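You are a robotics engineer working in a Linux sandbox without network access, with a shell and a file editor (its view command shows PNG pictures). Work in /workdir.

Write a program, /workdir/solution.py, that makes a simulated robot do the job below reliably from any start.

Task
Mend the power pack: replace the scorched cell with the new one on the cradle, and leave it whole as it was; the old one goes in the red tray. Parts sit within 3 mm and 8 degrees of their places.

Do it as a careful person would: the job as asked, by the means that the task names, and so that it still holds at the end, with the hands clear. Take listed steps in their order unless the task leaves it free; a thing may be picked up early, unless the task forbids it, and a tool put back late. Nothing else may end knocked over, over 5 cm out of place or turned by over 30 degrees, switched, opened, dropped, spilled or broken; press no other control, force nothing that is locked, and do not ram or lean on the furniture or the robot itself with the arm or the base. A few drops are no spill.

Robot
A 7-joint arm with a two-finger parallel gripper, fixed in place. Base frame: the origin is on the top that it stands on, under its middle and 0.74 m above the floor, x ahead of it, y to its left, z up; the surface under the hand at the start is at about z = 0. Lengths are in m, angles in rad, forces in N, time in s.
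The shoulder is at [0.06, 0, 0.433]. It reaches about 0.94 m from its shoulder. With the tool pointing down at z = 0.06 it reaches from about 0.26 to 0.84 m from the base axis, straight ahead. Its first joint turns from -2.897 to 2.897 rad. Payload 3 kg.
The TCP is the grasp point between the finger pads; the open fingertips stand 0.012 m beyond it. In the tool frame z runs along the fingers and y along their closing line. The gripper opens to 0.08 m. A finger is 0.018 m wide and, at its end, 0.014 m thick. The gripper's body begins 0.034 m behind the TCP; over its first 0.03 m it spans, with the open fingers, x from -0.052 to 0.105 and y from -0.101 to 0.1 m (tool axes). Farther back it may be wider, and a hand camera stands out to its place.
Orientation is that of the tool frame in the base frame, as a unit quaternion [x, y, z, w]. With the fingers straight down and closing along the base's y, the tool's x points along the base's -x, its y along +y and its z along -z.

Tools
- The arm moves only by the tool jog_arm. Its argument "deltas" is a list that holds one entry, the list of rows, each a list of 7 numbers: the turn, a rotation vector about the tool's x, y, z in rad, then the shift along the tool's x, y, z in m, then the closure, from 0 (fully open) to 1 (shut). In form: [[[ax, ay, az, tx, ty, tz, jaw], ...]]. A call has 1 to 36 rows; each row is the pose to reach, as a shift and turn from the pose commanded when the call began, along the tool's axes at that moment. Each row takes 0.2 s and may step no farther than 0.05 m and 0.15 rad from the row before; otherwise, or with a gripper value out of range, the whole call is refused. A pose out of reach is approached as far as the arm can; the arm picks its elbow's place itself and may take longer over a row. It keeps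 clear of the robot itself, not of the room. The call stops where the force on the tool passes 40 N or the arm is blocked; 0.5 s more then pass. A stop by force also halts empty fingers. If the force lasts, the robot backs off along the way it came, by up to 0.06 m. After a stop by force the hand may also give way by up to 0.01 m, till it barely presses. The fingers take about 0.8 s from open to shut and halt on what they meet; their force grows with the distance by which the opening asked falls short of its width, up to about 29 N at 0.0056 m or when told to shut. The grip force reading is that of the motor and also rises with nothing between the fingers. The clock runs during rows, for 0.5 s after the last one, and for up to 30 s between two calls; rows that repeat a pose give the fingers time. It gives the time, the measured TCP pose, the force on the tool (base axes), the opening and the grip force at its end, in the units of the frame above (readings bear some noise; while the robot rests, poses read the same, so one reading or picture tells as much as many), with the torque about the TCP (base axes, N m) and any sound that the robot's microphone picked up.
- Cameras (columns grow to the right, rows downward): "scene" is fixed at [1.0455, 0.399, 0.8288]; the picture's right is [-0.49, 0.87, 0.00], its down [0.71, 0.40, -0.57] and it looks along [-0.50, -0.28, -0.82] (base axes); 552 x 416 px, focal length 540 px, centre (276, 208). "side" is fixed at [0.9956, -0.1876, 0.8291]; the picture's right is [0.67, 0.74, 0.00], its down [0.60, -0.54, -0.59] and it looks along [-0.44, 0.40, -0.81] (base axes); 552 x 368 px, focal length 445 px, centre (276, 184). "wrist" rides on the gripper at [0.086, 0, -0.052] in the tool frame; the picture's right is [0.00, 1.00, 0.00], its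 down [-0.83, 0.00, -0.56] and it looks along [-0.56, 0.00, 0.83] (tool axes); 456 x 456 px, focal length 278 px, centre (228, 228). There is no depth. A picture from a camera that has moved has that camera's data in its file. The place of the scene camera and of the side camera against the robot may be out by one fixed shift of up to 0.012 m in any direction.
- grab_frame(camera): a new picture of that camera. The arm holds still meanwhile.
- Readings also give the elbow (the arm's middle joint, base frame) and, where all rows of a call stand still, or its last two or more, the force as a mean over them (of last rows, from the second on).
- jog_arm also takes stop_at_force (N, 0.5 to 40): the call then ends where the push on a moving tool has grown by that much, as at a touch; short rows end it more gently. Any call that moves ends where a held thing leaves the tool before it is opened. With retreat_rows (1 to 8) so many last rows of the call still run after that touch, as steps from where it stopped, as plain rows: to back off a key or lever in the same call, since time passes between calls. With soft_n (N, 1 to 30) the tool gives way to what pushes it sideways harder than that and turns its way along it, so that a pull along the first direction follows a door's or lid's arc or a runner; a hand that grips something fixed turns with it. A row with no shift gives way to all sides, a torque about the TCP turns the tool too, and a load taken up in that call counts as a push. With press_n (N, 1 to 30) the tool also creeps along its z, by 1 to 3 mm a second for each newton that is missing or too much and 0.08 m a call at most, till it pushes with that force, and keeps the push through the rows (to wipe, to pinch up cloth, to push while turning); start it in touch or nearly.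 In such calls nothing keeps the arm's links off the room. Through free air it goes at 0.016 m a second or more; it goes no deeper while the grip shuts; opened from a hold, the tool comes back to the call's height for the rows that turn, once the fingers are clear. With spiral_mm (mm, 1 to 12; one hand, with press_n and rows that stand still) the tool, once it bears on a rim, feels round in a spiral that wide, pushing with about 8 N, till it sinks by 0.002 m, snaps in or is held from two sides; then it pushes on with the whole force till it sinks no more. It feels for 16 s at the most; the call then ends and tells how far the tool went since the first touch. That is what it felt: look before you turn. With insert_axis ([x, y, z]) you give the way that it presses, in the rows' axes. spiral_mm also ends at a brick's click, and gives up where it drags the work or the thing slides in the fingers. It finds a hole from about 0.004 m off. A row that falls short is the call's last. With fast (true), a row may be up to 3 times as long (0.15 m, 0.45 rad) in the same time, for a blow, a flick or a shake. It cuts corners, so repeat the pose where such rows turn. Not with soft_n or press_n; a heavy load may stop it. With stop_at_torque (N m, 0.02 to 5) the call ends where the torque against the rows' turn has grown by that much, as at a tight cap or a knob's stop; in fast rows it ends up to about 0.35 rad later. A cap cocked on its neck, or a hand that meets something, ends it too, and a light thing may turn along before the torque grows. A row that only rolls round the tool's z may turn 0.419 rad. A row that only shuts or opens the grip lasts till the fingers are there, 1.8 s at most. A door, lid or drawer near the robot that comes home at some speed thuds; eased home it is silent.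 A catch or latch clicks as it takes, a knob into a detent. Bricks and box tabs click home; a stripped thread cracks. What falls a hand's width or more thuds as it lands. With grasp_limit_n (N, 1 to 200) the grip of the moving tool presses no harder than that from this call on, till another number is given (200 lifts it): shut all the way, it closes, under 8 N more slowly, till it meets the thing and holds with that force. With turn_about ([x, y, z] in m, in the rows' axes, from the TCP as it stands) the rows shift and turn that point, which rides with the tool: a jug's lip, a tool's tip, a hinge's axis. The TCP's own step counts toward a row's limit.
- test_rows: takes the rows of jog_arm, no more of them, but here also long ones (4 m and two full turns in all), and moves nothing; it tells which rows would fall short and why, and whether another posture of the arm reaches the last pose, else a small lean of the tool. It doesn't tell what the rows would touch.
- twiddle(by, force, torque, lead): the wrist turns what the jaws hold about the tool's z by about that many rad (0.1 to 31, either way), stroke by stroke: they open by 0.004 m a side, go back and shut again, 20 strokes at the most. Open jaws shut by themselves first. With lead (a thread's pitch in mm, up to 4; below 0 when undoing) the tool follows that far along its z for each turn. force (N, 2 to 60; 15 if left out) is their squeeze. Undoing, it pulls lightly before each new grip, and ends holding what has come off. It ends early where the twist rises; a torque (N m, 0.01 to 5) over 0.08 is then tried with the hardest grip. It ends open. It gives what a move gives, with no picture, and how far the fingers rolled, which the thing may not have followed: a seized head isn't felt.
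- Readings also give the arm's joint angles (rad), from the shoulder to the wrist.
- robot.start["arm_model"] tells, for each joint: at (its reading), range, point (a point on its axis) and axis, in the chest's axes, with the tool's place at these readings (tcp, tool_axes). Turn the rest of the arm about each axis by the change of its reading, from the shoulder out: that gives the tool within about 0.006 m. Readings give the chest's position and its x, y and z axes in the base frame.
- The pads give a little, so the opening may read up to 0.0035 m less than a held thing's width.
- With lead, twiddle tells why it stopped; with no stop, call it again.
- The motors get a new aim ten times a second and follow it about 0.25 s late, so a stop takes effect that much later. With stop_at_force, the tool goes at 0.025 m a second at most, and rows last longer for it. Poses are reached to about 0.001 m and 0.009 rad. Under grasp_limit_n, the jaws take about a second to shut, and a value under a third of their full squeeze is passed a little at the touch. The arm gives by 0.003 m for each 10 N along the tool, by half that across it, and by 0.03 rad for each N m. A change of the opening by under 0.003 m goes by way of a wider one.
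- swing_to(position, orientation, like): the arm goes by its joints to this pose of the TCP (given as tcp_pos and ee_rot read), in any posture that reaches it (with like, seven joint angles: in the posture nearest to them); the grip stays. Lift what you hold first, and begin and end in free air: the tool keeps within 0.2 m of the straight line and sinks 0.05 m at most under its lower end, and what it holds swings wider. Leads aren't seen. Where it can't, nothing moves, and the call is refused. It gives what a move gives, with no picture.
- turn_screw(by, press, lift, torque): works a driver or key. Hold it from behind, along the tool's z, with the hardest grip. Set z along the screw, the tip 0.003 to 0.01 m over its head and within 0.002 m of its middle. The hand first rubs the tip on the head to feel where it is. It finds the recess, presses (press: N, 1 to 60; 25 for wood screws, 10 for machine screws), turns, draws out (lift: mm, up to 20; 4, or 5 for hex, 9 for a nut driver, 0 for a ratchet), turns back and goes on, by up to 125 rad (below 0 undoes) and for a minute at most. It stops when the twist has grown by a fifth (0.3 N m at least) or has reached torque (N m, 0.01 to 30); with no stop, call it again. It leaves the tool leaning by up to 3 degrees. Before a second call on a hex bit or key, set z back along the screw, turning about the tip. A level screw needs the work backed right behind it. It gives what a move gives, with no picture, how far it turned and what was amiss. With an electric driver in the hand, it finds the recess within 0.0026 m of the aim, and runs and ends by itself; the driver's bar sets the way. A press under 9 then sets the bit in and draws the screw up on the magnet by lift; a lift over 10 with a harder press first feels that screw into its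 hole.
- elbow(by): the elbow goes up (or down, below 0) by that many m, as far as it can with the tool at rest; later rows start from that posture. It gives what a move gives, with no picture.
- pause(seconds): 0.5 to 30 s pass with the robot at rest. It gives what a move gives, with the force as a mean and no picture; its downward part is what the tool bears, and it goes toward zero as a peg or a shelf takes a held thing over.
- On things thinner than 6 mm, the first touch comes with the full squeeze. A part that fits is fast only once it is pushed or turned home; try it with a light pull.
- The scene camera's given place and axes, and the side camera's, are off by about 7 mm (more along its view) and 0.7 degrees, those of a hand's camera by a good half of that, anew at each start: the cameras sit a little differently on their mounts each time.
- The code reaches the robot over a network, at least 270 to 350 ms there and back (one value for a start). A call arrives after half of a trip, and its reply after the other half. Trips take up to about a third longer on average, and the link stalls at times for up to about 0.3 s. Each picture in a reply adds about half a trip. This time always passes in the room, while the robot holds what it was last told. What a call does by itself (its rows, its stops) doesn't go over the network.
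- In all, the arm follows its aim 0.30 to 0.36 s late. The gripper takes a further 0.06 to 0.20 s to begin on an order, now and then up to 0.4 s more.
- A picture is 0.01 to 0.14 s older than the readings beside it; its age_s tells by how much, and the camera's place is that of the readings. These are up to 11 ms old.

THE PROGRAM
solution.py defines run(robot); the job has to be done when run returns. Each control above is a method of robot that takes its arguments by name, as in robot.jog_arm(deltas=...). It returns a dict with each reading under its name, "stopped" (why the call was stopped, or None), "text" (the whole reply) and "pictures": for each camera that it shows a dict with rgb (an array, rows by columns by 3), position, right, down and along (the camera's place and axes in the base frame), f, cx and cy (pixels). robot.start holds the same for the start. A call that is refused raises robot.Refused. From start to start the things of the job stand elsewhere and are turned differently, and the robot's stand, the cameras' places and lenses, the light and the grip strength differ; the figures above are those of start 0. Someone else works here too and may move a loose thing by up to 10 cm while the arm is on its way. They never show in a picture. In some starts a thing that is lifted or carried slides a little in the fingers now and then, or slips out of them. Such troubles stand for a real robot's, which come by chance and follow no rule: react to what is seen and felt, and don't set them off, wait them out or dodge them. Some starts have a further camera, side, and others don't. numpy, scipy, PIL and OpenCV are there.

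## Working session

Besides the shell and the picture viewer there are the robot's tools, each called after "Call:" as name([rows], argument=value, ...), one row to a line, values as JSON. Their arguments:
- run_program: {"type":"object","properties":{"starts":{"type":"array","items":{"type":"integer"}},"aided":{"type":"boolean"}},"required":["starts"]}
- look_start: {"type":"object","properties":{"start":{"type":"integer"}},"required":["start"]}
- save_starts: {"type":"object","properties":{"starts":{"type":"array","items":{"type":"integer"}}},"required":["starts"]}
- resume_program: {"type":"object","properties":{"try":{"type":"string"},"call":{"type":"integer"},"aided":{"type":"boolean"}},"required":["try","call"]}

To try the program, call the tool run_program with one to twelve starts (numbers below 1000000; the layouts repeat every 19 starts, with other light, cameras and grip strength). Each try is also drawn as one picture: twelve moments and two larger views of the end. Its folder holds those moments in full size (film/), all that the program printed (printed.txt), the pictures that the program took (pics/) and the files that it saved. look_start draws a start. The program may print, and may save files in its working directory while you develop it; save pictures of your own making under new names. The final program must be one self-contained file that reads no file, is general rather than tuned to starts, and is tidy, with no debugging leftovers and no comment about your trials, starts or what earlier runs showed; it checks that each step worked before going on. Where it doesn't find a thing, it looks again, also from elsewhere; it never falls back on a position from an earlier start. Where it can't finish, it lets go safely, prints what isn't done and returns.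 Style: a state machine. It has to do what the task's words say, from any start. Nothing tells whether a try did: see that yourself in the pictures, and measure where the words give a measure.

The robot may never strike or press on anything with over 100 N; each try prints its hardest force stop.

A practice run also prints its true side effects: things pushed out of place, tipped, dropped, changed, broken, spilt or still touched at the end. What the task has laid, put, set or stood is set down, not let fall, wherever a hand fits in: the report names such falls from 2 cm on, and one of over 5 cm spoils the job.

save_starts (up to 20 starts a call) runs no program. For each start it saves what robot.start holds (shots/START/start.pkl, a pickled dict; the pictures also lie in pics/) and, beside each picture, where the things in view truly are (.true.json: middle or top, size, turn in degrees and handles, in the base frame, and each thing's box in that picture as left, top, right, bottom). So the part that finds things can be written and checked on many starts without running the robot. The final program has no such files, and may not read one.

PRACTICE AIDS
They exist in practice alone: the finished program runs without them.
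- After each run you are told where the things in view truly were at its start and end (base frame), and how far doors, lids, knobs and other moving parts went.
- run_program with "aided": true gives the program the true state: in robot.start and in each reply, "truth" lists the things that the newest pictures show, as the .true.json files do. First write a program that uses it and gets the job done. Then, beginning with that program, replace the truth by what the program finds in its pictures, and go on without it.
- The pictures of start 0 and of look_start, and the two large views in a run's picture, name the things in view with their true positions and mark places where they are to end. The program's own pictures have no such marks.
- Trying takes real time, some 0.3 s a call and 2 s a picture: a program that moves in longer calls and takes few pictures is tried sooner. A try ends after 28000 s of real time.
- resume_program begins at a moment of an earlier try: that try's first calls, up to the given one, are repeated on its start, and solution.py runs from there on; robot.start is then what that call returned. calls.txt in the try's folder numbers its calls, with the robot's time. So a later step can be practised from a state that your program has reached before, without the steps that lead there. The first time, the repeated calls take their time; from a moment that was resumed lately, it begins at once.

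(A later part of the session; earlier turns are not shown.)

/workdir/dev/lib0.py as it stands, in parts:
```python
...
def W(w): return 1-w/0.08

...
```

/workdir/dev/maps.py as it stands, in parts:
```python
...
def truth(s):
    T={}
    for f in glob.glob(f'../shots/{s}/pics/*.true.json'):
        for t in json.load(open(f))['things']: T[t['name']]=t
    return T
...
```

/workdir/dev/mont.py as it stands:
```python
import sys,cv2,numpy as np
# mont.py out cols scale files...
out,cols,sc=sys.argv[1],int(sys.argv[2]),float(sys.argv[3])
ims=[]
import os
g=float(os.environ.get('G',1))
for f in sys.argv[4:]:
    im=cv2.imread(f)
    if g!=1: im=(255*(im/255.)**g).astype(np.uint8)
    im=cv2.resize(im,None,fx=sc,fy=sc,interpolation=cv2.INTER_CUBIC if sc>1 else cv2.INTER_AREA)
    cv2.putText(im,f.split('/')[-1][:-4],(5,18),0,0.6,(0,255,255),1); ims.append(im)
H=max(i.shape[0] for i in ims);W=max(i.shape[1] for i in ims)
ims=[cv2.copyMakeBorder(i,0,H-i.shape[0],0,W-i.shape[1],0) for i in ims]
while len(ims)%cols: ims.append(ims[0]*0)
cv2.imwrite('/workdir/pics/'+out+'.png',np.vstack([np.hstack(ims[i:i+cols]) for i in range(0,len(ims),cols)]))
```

View /workdir/pics/a.png

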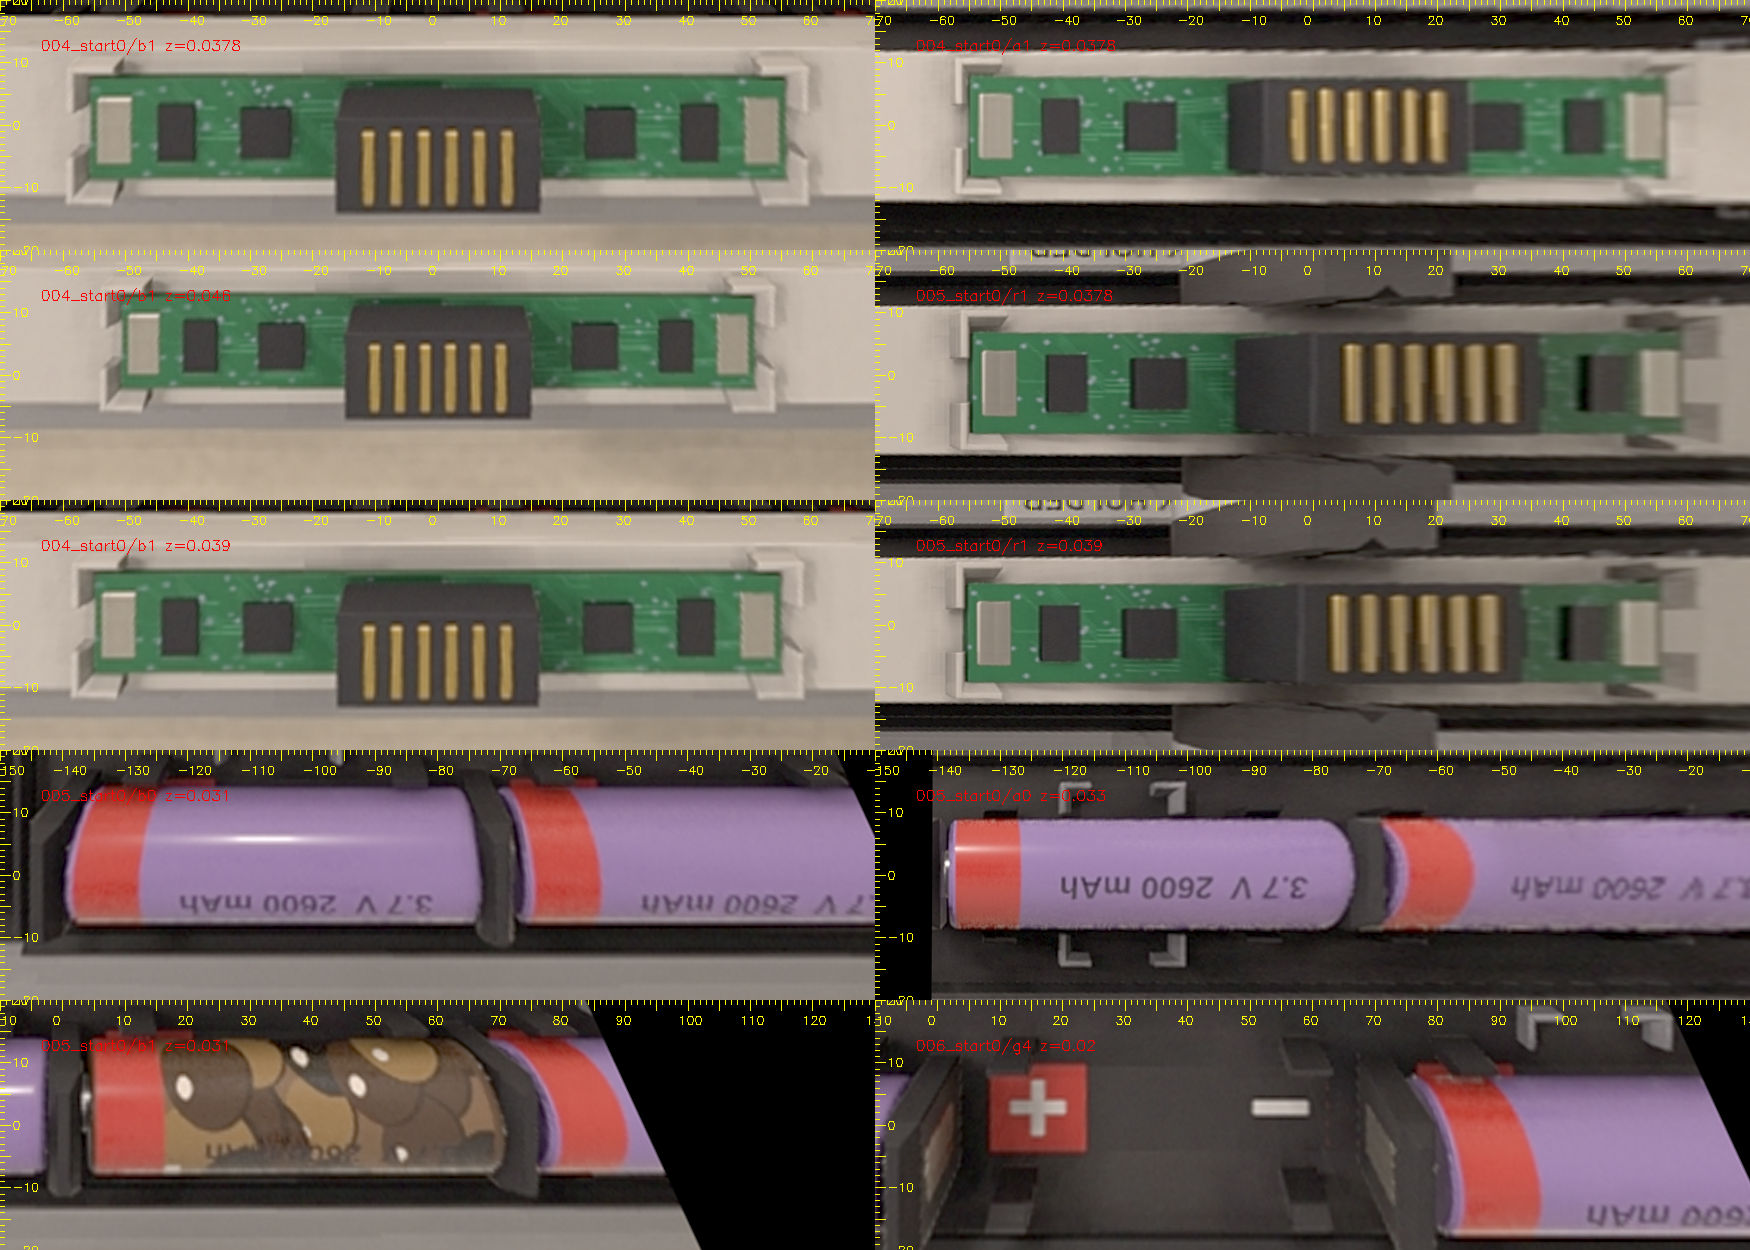

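View /workdir/pics/m1.png

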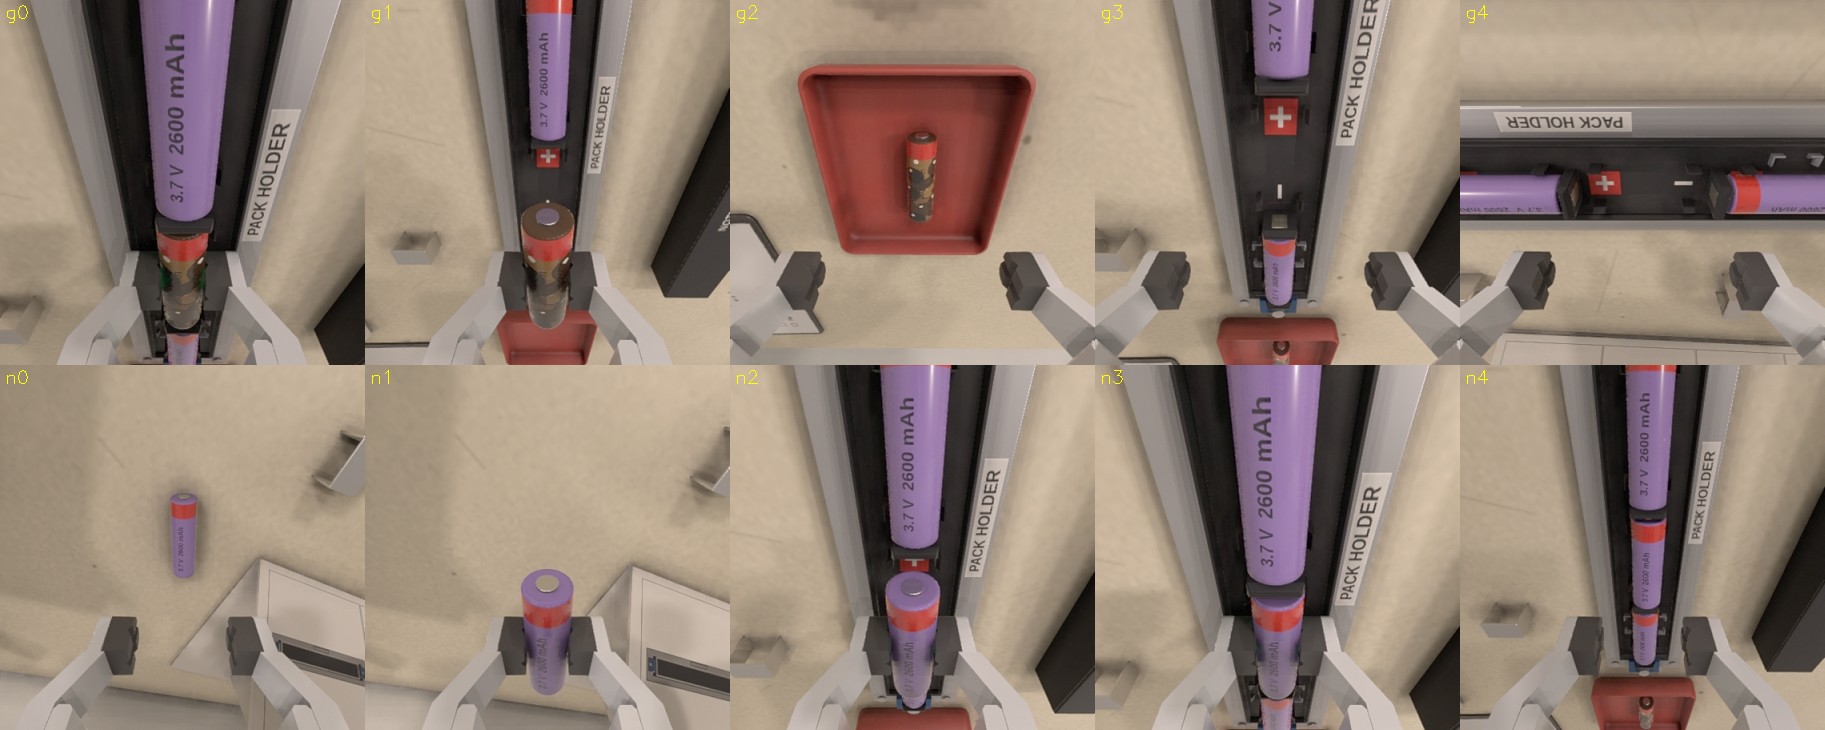

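```bash
cd /workdir/dev; ls ../runs/011_start3/pics | tr '\n' ' '; cat > col1.py <<'E'
import cv2,numpy as np,glob,sys
def feats(rgb):
    l=np.log(cv2.GaussianBlur(rgb.astype('f4'),(0,0),0.8)+6)
    return np.dstack([l.mean(2),l[...,0]-l[...,2],l[...,1]-(l[...,0]+l[...,2])/2])
rows=[]
for s in (1,3,4,7,8):
    fs=sorted(glob.glob(f'../runs/011_start{s}/pics/*wrist.png'))
    fs=[fs[i] for i in (2,8,9) if i<len(fs)]
    r=[]
    for f in fs:
        im=cv2.imread(f); F=feats(im[:,:,::-1]); t=np.median(F[:300,np.r_[0:60,396:456]].reshape(-1,3),0); F-=t
        v=np.dstack([128-F[...,1]*600,128+F[...,2]*600,128+F[...,1]*600]).clip(0,255).astype('u1')
        r+=[im,v]
    while len(r)<6: r.append(r[0]*0)
    rows.append(np.hstack(r))
cv2.imwrite('../pics/a.png',cv2.resize(np.vstack(rows),None,fx=.68,fy=.68,interpolation=cv2.INTER_AREA))
E
python3 col1.py
```

```text
000_scene.json 000_scene.png 000_side.json 000_side.png 000_wrist.json 000_wrist.png 003_wrist.json 003_wrist.png 020_wrist.json 020_wrist.png 036_wrist.json 036_wrist.png 052_wrist.json 052_wrist.png 068_wrist.json 068_wrist.png 071_wrist.json 071_wrist.png 088_wrist.json 088_wrist.png 105_wrist.json 105_wrist.png 122_wrist.json 122_wrist.png 138_wrist.json 138_wrist.png 159_wrist.json 159_wrist.png 
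```

View /workdir/pics/a.png

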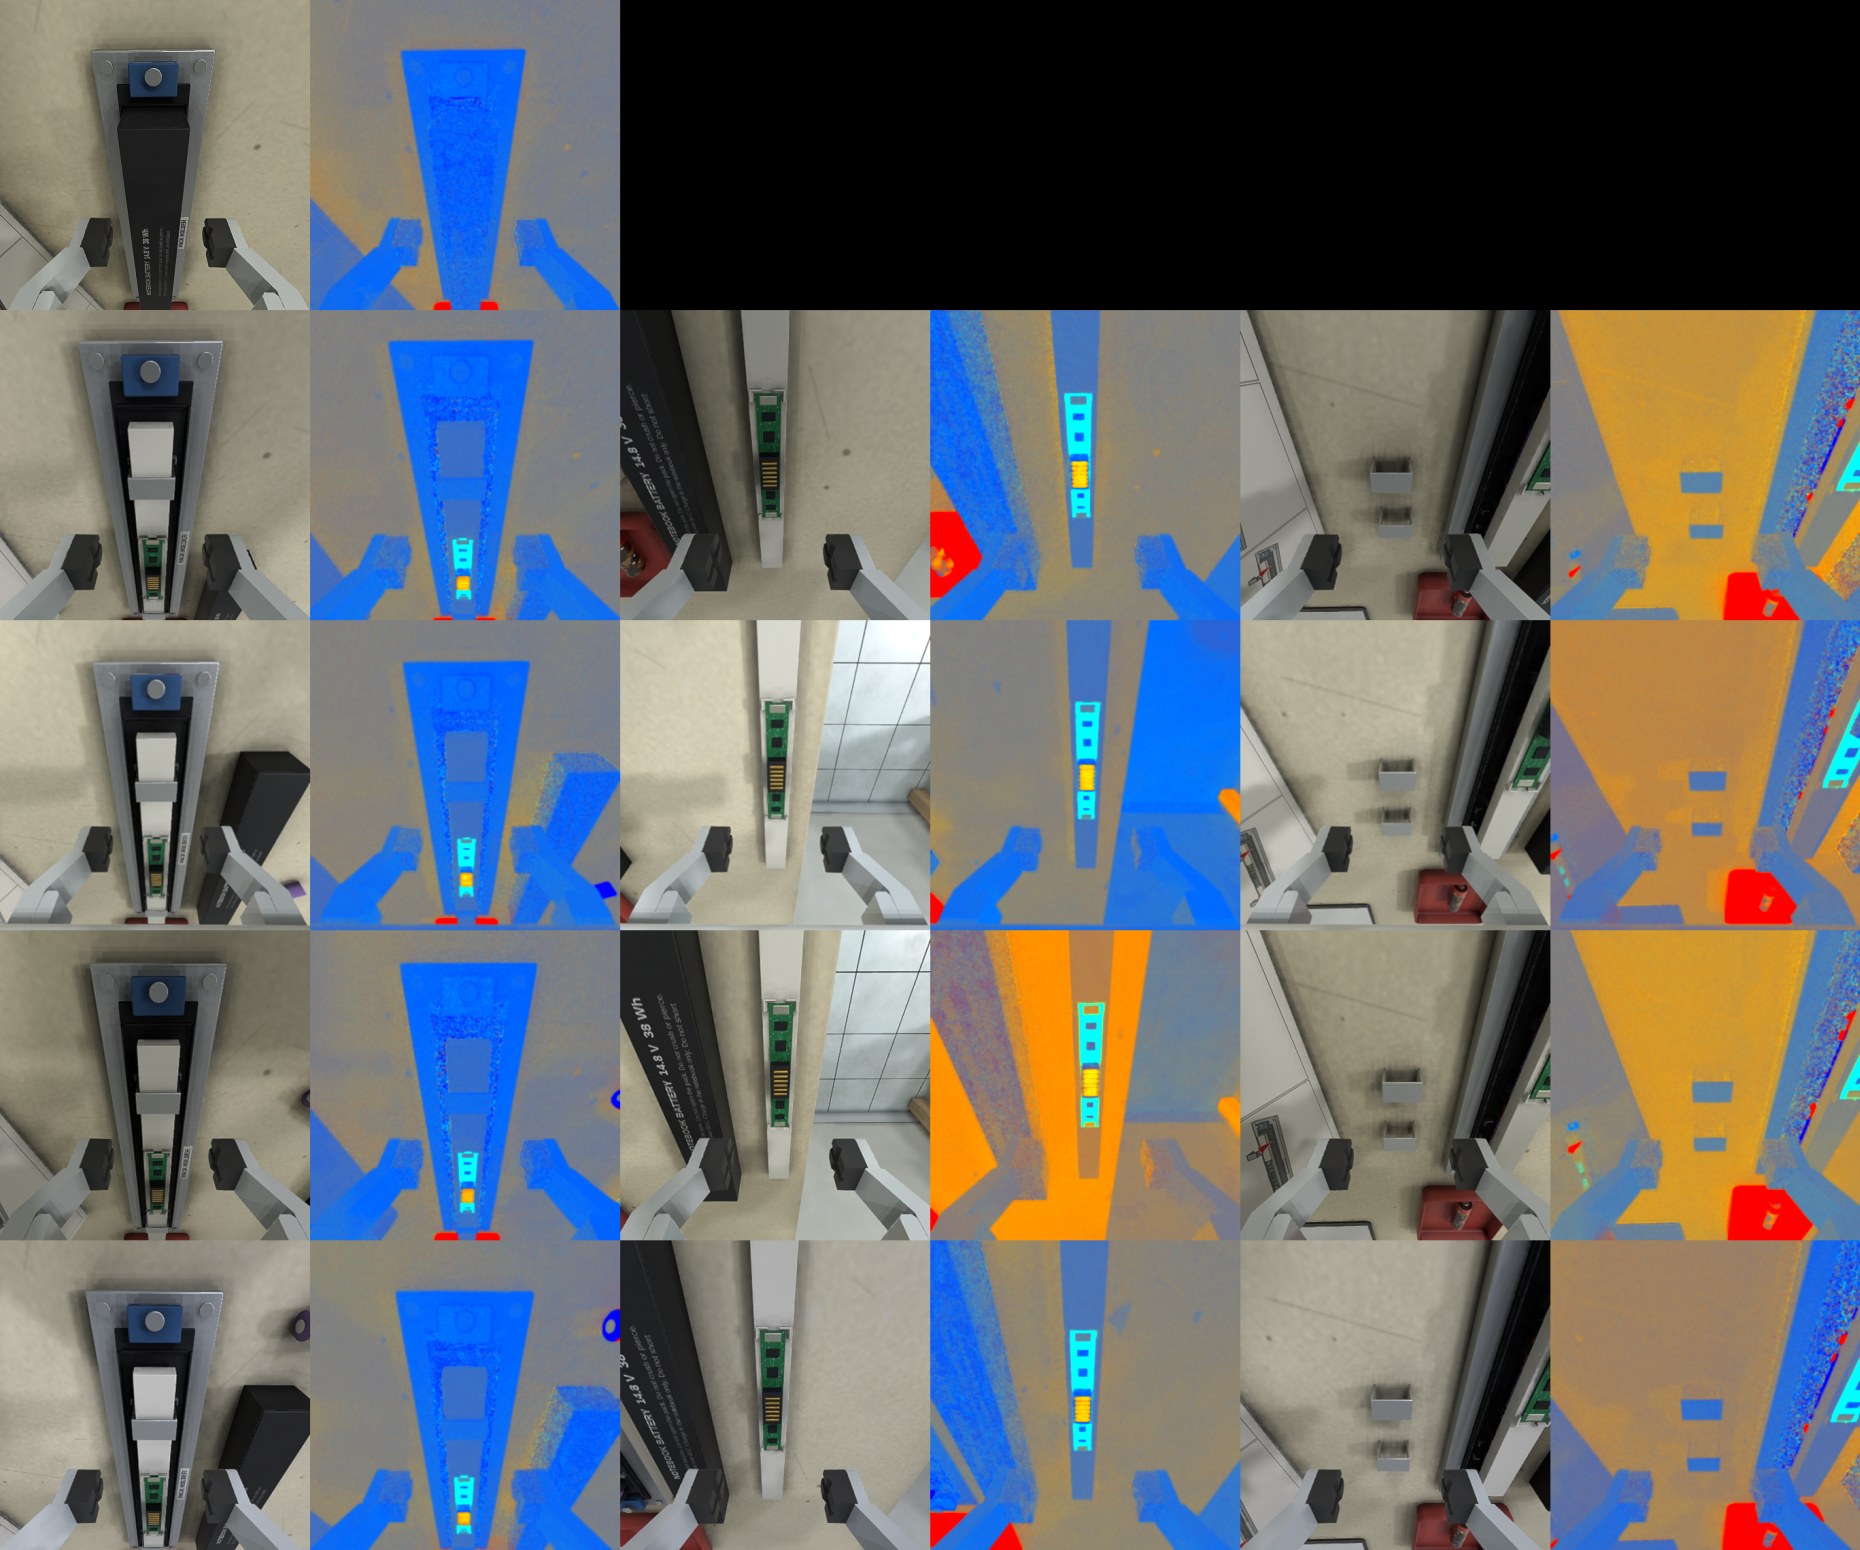

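```bash
cd /workdir; for s in 2 15 1 5 10 11 14 17 18; do cp shots/$s/pics/000_scene.png /tmp/s${s}_scene.png; cp shots/$s/pics/000_side.png /tmp/s${s}_side.png; done; G=0.7 python3 dev/mont.py m0 4 0.85 /tmp/s{2,15,1,5,10,11,14,17}_{scene,side}.png
```

```text
(no output)
```

View /workdir/pics/m0.png

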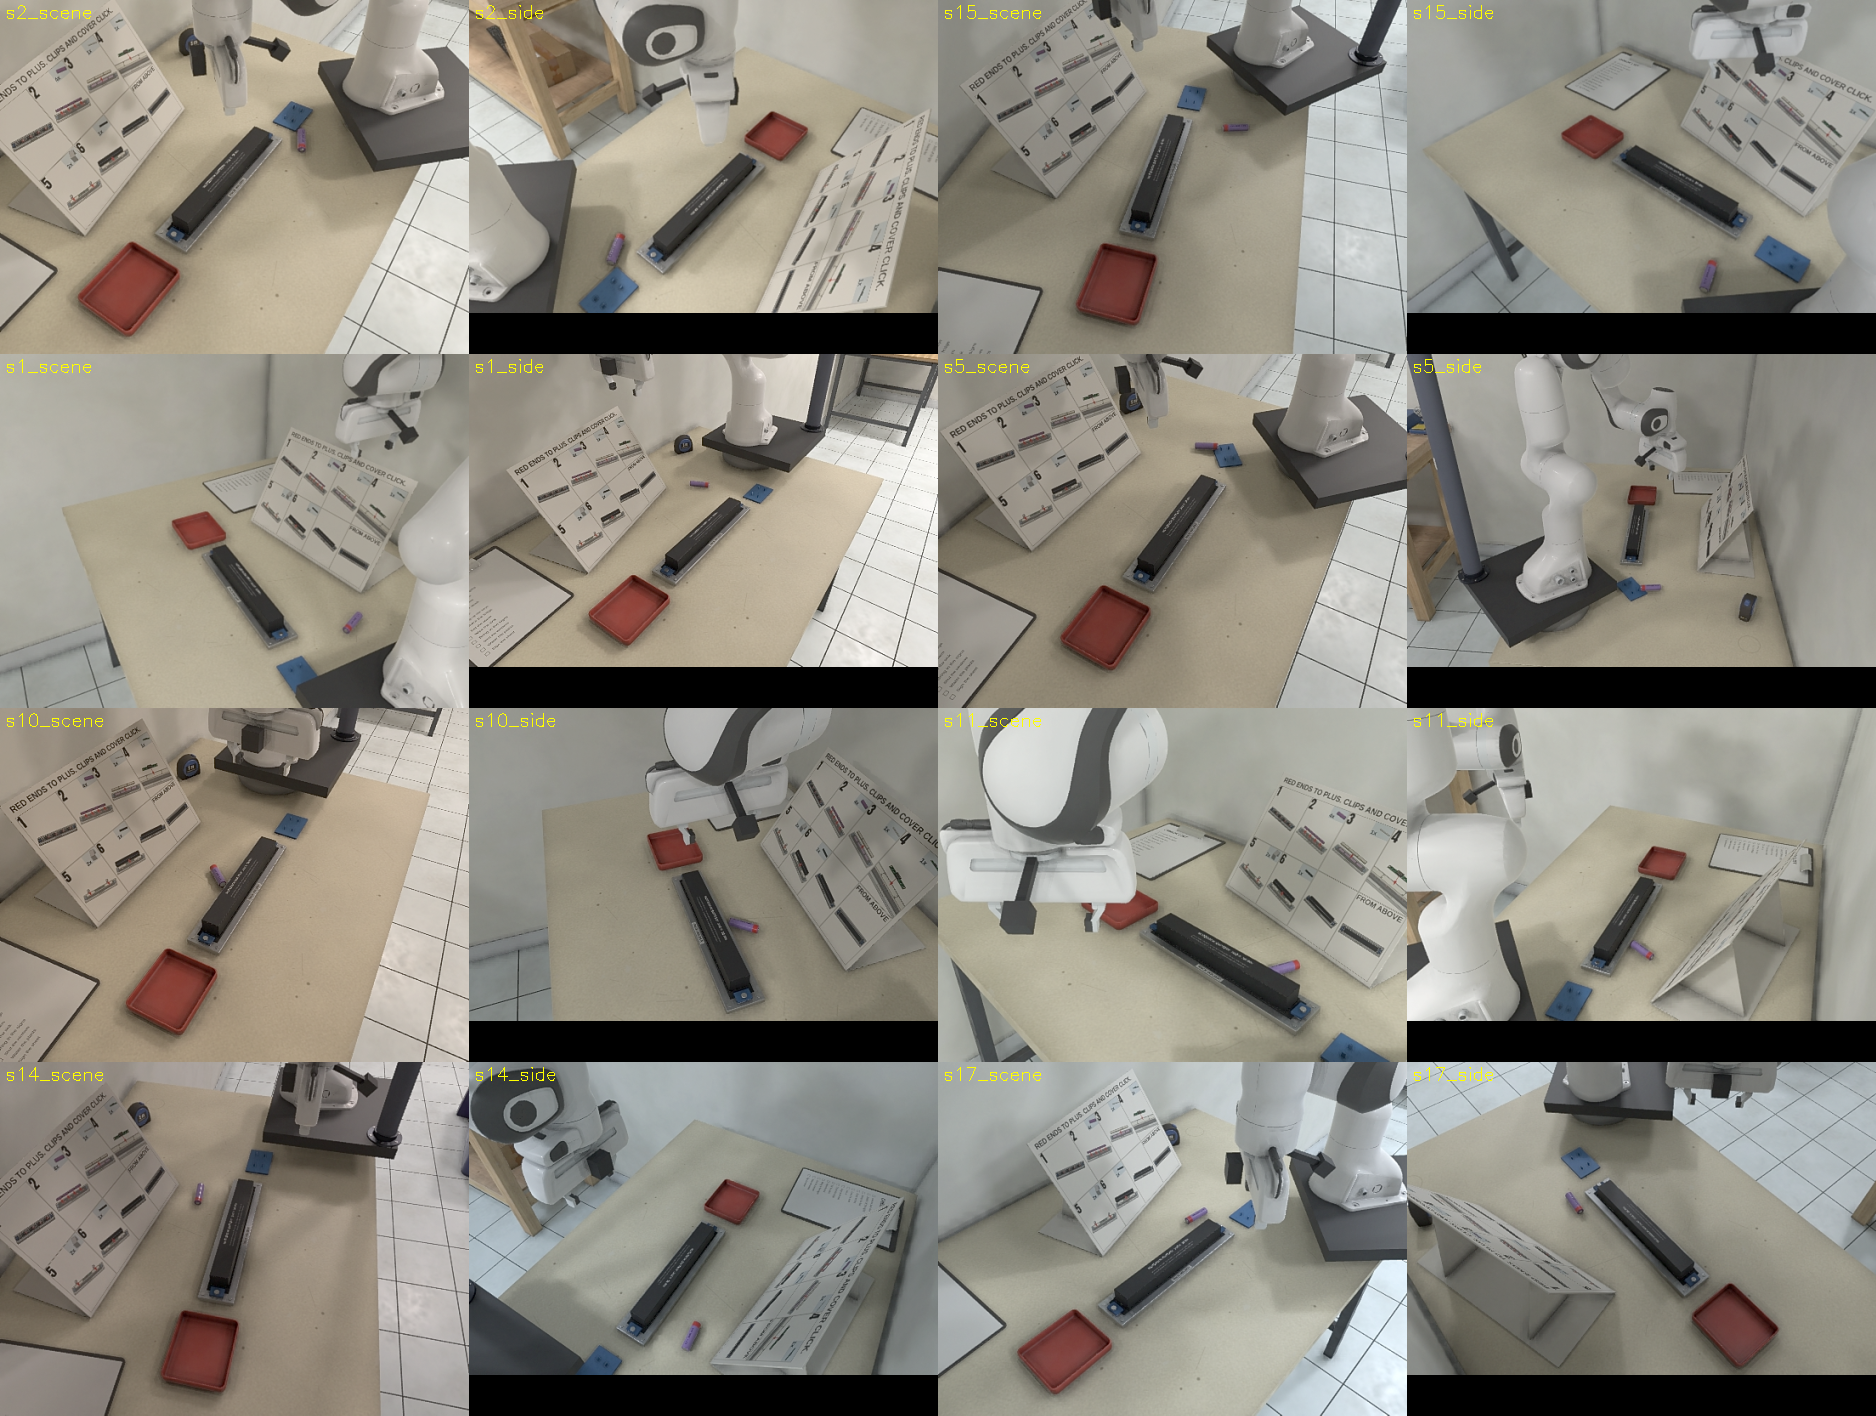

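```bash
cd /workdir/dev; cat > clr.py <<'E'
import numpy as np,math,pickle,cv2
from maps import truth
from scipy.spatial.transform import Rotation as Rot
from scipy.spatial import cKDTree
def grid(lo,hi,st=0.008):
    return np.stack(np.meshgrid(*[np.linspace(a,b,int((b-a)/st)+2) for a,b in zip(lo,hi)]),-1).reshape(-1,3)
hand=np.vstack([grid((-.035,-.101,-.11),(.035,.101,-.034)),grid((.03,-.02,-.085),(.105,.02,-.036)),grid((-.055,-.055,-.25),(.055,.055,-.1))])
def down(y): return np.array([[math.cos(y),math.sin(y),0],[math.sin(y),-math.cos(y),0],[0,0,-1]])
for s in range(19):
    T=truth(s)
    for k in (19,):
        for n,t in truth(s+k).items(): T.setdefault(n,t)
    if 'leaflet' not in T: print(s,'no leaflet'); continue
    L=T['leaflet']; a=math.radians(L['yaw']); ex=np.array([math.cos(a),math.sin(a),0]); ey=np.array([-ex[1],ex[0],0]); c=np.array(L['centre'])*[1,1,0]
    u,v=np.meshgrid(np.linspace(-.21,.21,100),np.linspace(0,1,80)); F=(c+u[...,None]*ex+(-.0965+.134*v[...,None])*ey+v[...,None]*[0,0,.265]).reshape(-1,3); tr=cKDTree(F)
    d=lambda p,R:round(tr.query(hand@R.T+p)[0].min()*1000)
    C=T['cell']; y=math.radians(C['yaw']); p=np.array(C['centre'])+[0,0,.007]
    P=T['battery cover']; py=math.radians(P['yaw']); pe=np.array([math.cos(py),math.sin(py),0]); pc=np.array(P['centre'])*[1,1,0]
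    az=math.atan2(p[1],p[0]-.06)
    print(s,'pack',[d(pc+pe*x+[0,0,.032],down(py)) for x in(-.1065,0,.1065,.14)],'cell',np.round(p[:2],3),'r %.3f'%np.hypot(p[0]-.06,p[1]),'rel yaw',round((math.degrees(y-az))%360-180),[[d(p,down(y+f)@Rot.from_rotvec([r,0,0]).as_matrix()) for r in(-.25,0,.25)] for f in(0,math.pi)])
ims=[]
for s,k in((0,'side'),(2,'scene'),(15,'scene'),(5,'side')):
    p=pickle.load(open(f'../shots/{s}/start.pkl','rb'))['pictures'][k]
    u,v=np.meshgrid(np.arange(-0.3,0.3,0.0013),np.arange(0.3,-0.3,-0.0013)); P=np.dstack([u,v,0*u+.1]); q=P-p['position']; z=q@p['along']
    im=cv2.remap(p['rgb'][:,:,::-1],(q@p['right']/z*p['f']+p['cx']).astype('f4'),(q@p['down']/z*p['f']+p['cy']).astype('f4'),1); im=(255*(im/255.)**.7).astype('u1')
    for m in range(-2,3): w=int((m*.1+.3)/.0013); im[w,::3]=(0,255,255); im[::3,w]=(0,255,255)
    ims.append(im)
cv2.imwrite('../pics/a.png',np.hstack(ims))
E
python3 clr.py; python3 -c "
import pickle;d=pickle.load(open('/workdir/shots/0/start.pkl','rb'));print(d['arm_model']);print(d.keys())"
```

```text
0 no leaflet
1 pack [110, 131, 153, 160] cell [ 0.294 -0.036] r 0.237 rel yaw -57 [[91, 88, 84], [23, 28, 34]]
2 pack [93, 110, 126, 131] cell [0.235 0.039] r 0.179 rel yaw -120 [[223, 206, 194], [194, 206, 223]]
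3 pack [82, 83, 85, 85] cell [0.251 0.265] r 0.327 rel yaw -94 [[344, 350, 354], [289, 288, 286]]
4 pack [104, 116, 127, 131] cell [0.42  0.375] r 0.520 rel yaw 126 [[278, 273, 268], [286, 292, 303]]
5 pack [160, 153, 146, 144] cell [ 0.273 -0.139] r 0.254 rel yaw 5 [[157, 151, 147], [90, 95, 100]]
6 pack [37, 70, 102, 112] cell [0.256 0.27 ] r 0.334 rel yaw 66 [[308, 314, 320], [335, 324, 318]]
7 pack [36, 52, 69, 74] cell [-0.042  0.377] r 0.391 rel yaw 43 [[202, 210, 220], [225, 210, 202]]
8 pack [115, 133, 151, 157] cell [0.123 0.344] r 0.350 rel yaw 61 [[270, 272, 273], [339, 333, 327]]
9 pack [52, 35, 19, 14] cell [0.293 0.204] r 0.310 rel yaw -94 [[212, 214, 214], [148, 148, 146]]
10 pack [138, 134, 131, 130] cell [0.488 0.064] r 0.433 rel yaw 41 [[60, 71, 78], [92, 75, 60]]
11 no leaflet
12 pack [89, 87, 85, 85] cell [0.461 0.341] r 0.526 rel yaw 74 [[195, 199, 203], [246, 237, 231]]
13 pack [79, 51, 23, 15] cell [0.139 0.496] r 0.502 rel yaw 87 [[245, 230, 221], [221, 230, 245]]
14 no leaflet
15 pack [106, 86, 67, 60] cell [0.233 0.142] r 0.224 rel yaw 112 [[189, 184, 178], [204, 210, 221]]
16 pack [9, 22, 44, 50] cell [0.149 0.494] r 0.502 rel yaw 29 [[159, 166, 173], [184, 170, 162]]
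17 no leaflet
18 pack [105, 97, 92, 92] cell [0.331 0.295] r 0.401 rel yaw 175 [[188, 169, 157], [157, 169, 188]]
{'at': [0.5997, 0.04014, 0.00436, 2.33263, -0.00035, 0.76882, 0.60423], 'range': [[-2.86234, 2.86234], [-1.72788, 1.72788], [-2.86234, 2.86234], [0.10472, 3.03687], [-2.86234, 2.86234], [-0.57596, 3.12414], [-3.64774, 2.07694]], 'point': [[0.06, 0.0, 0.0], [0.06, 0.0, 0.0], [0.0705, 0.0072, 0.3158], [0.1383, 0.054, 0.3125], [0.4068, 0.2393, 0.0938], [0.4068, 0.2393, 0.0938], [0.4792, 0.2893, -0.0132]], 'axis': [[0.0, 0.0, 1.0], [-0.5644, 0.8255, 0.0], [0.0331, 0.0227, 0.9992], [-0.568, 0.823, 0.0002], [0.5721, 0.395, -0.7188], [-0.5682, 0.8229, 0.0], [0.0, 0.0, -1.0]], 'slides': [False, False, False, False, False, False, False], 'tcp': [0.4792, 0.2893, -0.1132], 'tool_axes': [[-1.0, 0.0, 0.0], [0.0, 1.0, 0.0], [0.0, 0.0, -1.0]]}
dict_keys(['stopped', 'text', 'time', 'tcp_pos', 'ee_rot', 'ft_force', 'moment', 'width', 'gripper_force', 'joint angles', 'elbow', 'chest position', 'chest axes', 'pictures', 'arm_model'])
```

View /workdir/pics/a.png

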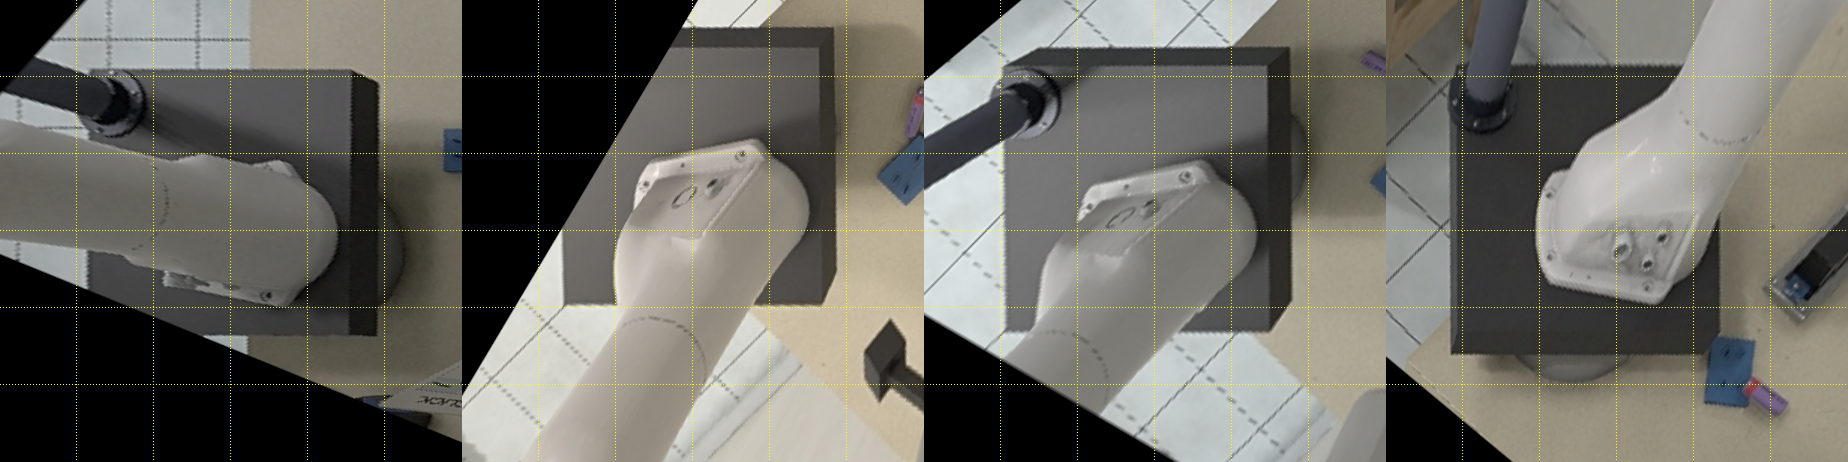

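```bash
cd /workdir/dev; cat > col2.py <<'E'
import cv2,numpy as np,glob,json,pickle,math
from maps import truth
def feats(rgb):
    l=np.log(cv2.GaussianBlur(rgb.astype('f4'),(0,0),0.8)+6)
    return np.dstack([l.mean(2),l[...,0]-l[...,2],l[...,1]-(l[...,0]+l[...,2])/2])
def tone(F):
    s=F.reshape(-1,3)[::5]; s=s[(s[:,0]>4.1)&(np.abs(s[:,2]-0.05)<0.1)]
    e=np.arange(-0.2,0.6,0.01); h=np.array([(np.abs(s[:,1]-x)<0.025).sum() for x in e])
    pk=[i for i in range(1,len(h)-1) if h[i]>=h[max(0,i-4):i+5].max() and h[i]>0.3*h.max()]
    return np.median(s[np.abs(s[:,1]-e[pk[-1]])<0.025],0)
def at(F,p,P):
    q=P-p['position']; z=q@p['along']; u=int(q@p['right']/z*p['f']+p['cx']); v=int(q@p['down']/z*p['f']+p['cy'])
    return np.median(F[v-1:v+2,u-1:u+2].reshape(-1,3),0) if 2<u<F.shape[1]-2 and 2<v<F.shape[0]-2 and z>0 else np.full(3,np.nan)
out={}
for s in (0,3,4,7,8):
    T=truth(s); c=np.array(T['battery cover']['centre'])*[1,1,0]; a=math.radians(T['battery cover']['yaw']); ex=np.array([math.cos(a),math.sin(a),0]); ey=np.array([-ex[1],ex[0],0]); W=lambda x,y,z:c+x*ex+y*ey+[0,0,z]
    fs=sorted(glob.glob(f'../runs/011_start{s}/pics/*wrist.png'))
    for i,items in ((1,dict(cover=(.05,0,.049),plate=(.06,.032,.012))),(2,dict(clip=(.1065,0,.038),ret=(.13,0,.036),blue=(.165,.011,.02),plate2=(.13,.032,.012))),(4,dict(ret2=(.07,0,.036),green=(.034,0,.038))),(5,dict(purple=(.02,.003,.033),band=(.061,0,.033),tray=(-.295,0,.004),burnt=(-.03,0,.033),burnt2=(-.045,0,.033)))):
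        p=json.load(open(fs[i][:-3]+'json')); p={k:np.array(v) for k,v in p.items() if k in('position','right','down','along','f','cx','cy')}; F=feats(cv2.imread(fs[i])[:,:,::-1]); t=tone(F)
        out.setdefault('table%d'%i,[]).append(t)
        for k,x in items.items(): out.setdefault(k,[]).append(at(F,p,W(*x))-t)
for k,v in out.items(): print(k,np.round(np.array(v,float),2).tolist())
out={}
for s in range(38):
    d=pickle.load(open(f'../shots/{s}/start.pkl','rb')); T=truth(s)
    for k,p in d['pictures'].items():
        if k=='wrist': continue
        F=feats(p['rgb']); t=tone(F)
        for n,dz in(('battery cover',.012),('scrap',0),('cradle',0)):
            if n in T: out.setdefault(n,[]).append(at(F,p,np.array(T[n].get('centre',T[n].get('top')))+[0,0,dz])-t)
for k,v in out.items(): print(k,np.round(np.nanpercentile(np.array(v,float),[10,50,90],axis=0).T,2).tolist())
E
python3 col2.py
```

```text
table1 [[4.81, 0.34, 0.03], [4.87, 0.17, 0.06], [5.08, 0.16, 0.05], [4.87, 0.21, 0.07], [4.96, 0.12, 0.03]]
cover [[-1.37, -0.19, -0.06], [-1.38, -0.21, -0.06], [-1.33, -0.22, -0.06], [-1.25, -0.22, -0.06], [-1.33, -0.23, -0.08]]
plate [[-0.59, -0.21, -0.04], [-1.38, -0.23, -0.06], [-0.42, -0.2, -0.03], [-0.3, -0.22, -0.04], [-0.66, -0.2, -0.03]]
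table2 [[5.01, 0.34, 0.03], [4.98, 0.16, 0.05], [5.13, 0.16, 0.05], [4.82, 0.2, 0.06], [5.06, 0.12, 0.03]]
clip [[-0.28, -0.18, -0.04], [-0.23, -0.18, -0.03], [-0.25, -0.18, -0.03], [-0.14, -0.19, -0.03], [-0.17, -0.19, -0.03]]
ret [[0.14, -0.13, -0.03], [0.17, -0.12, -0.03], [0.11, -0.11, -0.03], [0.13, -0.13, -0.03], [0.21, -0.12, -0.03]]
blue [[-0.77, -1.01, -0.04], [-0.83, -1.01, -0.04], [-0.75, -1.0, -0.03], [-1.26, -0.82, -0.06], [-0.85, -1.01, -0.03]]
plate2 [[-0.47, -0.21, -0.04], [-0.56, -0.2, -0.04], [-0.36, -0.2, -0.03], [-0.27, -0.21, -0.04], [-0.42, -0.21, -0.04]]
table4 [[4.79, 0.35, 0.03], [4.83, 0.16, 0.05], [5.08, 0.17, 0.06], [4.96, 0.19, 0.06], [5.01, 0.12, 0.03]]
ret2 [[0.23, -0.14, -0.04], [0.07, -0.12, -0.03], [0.23, -0.12, -0.03], [0.08, -0.11, -0.03], [0.16, -0.12, -0.04]]
green [[-0.89, -0.64, 0.58], [-1.02, -0.61, 0.58], [-1.46, -0.32, 0.09], [-1.51, -0.31, -0.03], [-1.06, -0.5, 0.39]]
table5 [[4.97, 0.35, 0.03], [4.84, 0.16, 0.05], [5.17, 0.17, 0.05], [5.04, 0.19, 0.06], [5.13, 0.12, 0.03]]
purple [[-0.36, -0.45, -0.38], [-0.4, -0.45, -0.37], [-0.54, -0.41, -0.35], [-0.5, -0.41, -0.35], [-0.32, -0.44, -0.37]]
band [[-0.72, 1.13, -0.63], [-0.77, 1.06, -0.6], [-0.71, 1.02, -0.58], [-0.45, 0.03, -0.48], [-0.72, 1.11, -0.6]]
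tray [[-0.8, 0.73, -0.41], [-0.69, 0.65, -0.38], [-0.81, 0.76, -0.42], [-0.81, 0.7, -0.4], [-0.76, 0.66, -0.38]]
burnt [[-1.07, 0.22, -0.06], [-0.72, 0.32, 0.01], [-1.23, 0.02, -0.06], [-1.25, 0.06, -0.06], [-0.61, 0.41, 0.02]]
burnt2 [[-0.71, 0.29, -0.03], [-0.61, 0.41, 0.03], [-0.62, -0.01, -0.04], [-1.07, 0.14, -0.04], [-0.59, 0.33, 0.01]]
battery cover [[-1.39, -1.1, -0.74], [-0.23, -0.21, -0.18], [-0.06, -0.05, -0.04]]
scrap [[-0.94, -0.87, -0.8], [0.63, 0.81, 0.86], [-0.46, -0.44, -0.39]]
cradle [[-1.3, -0.66, -0.24], [-1.08, -0.96, -0.21], [-0.07, -0.04, -0.01]]
```

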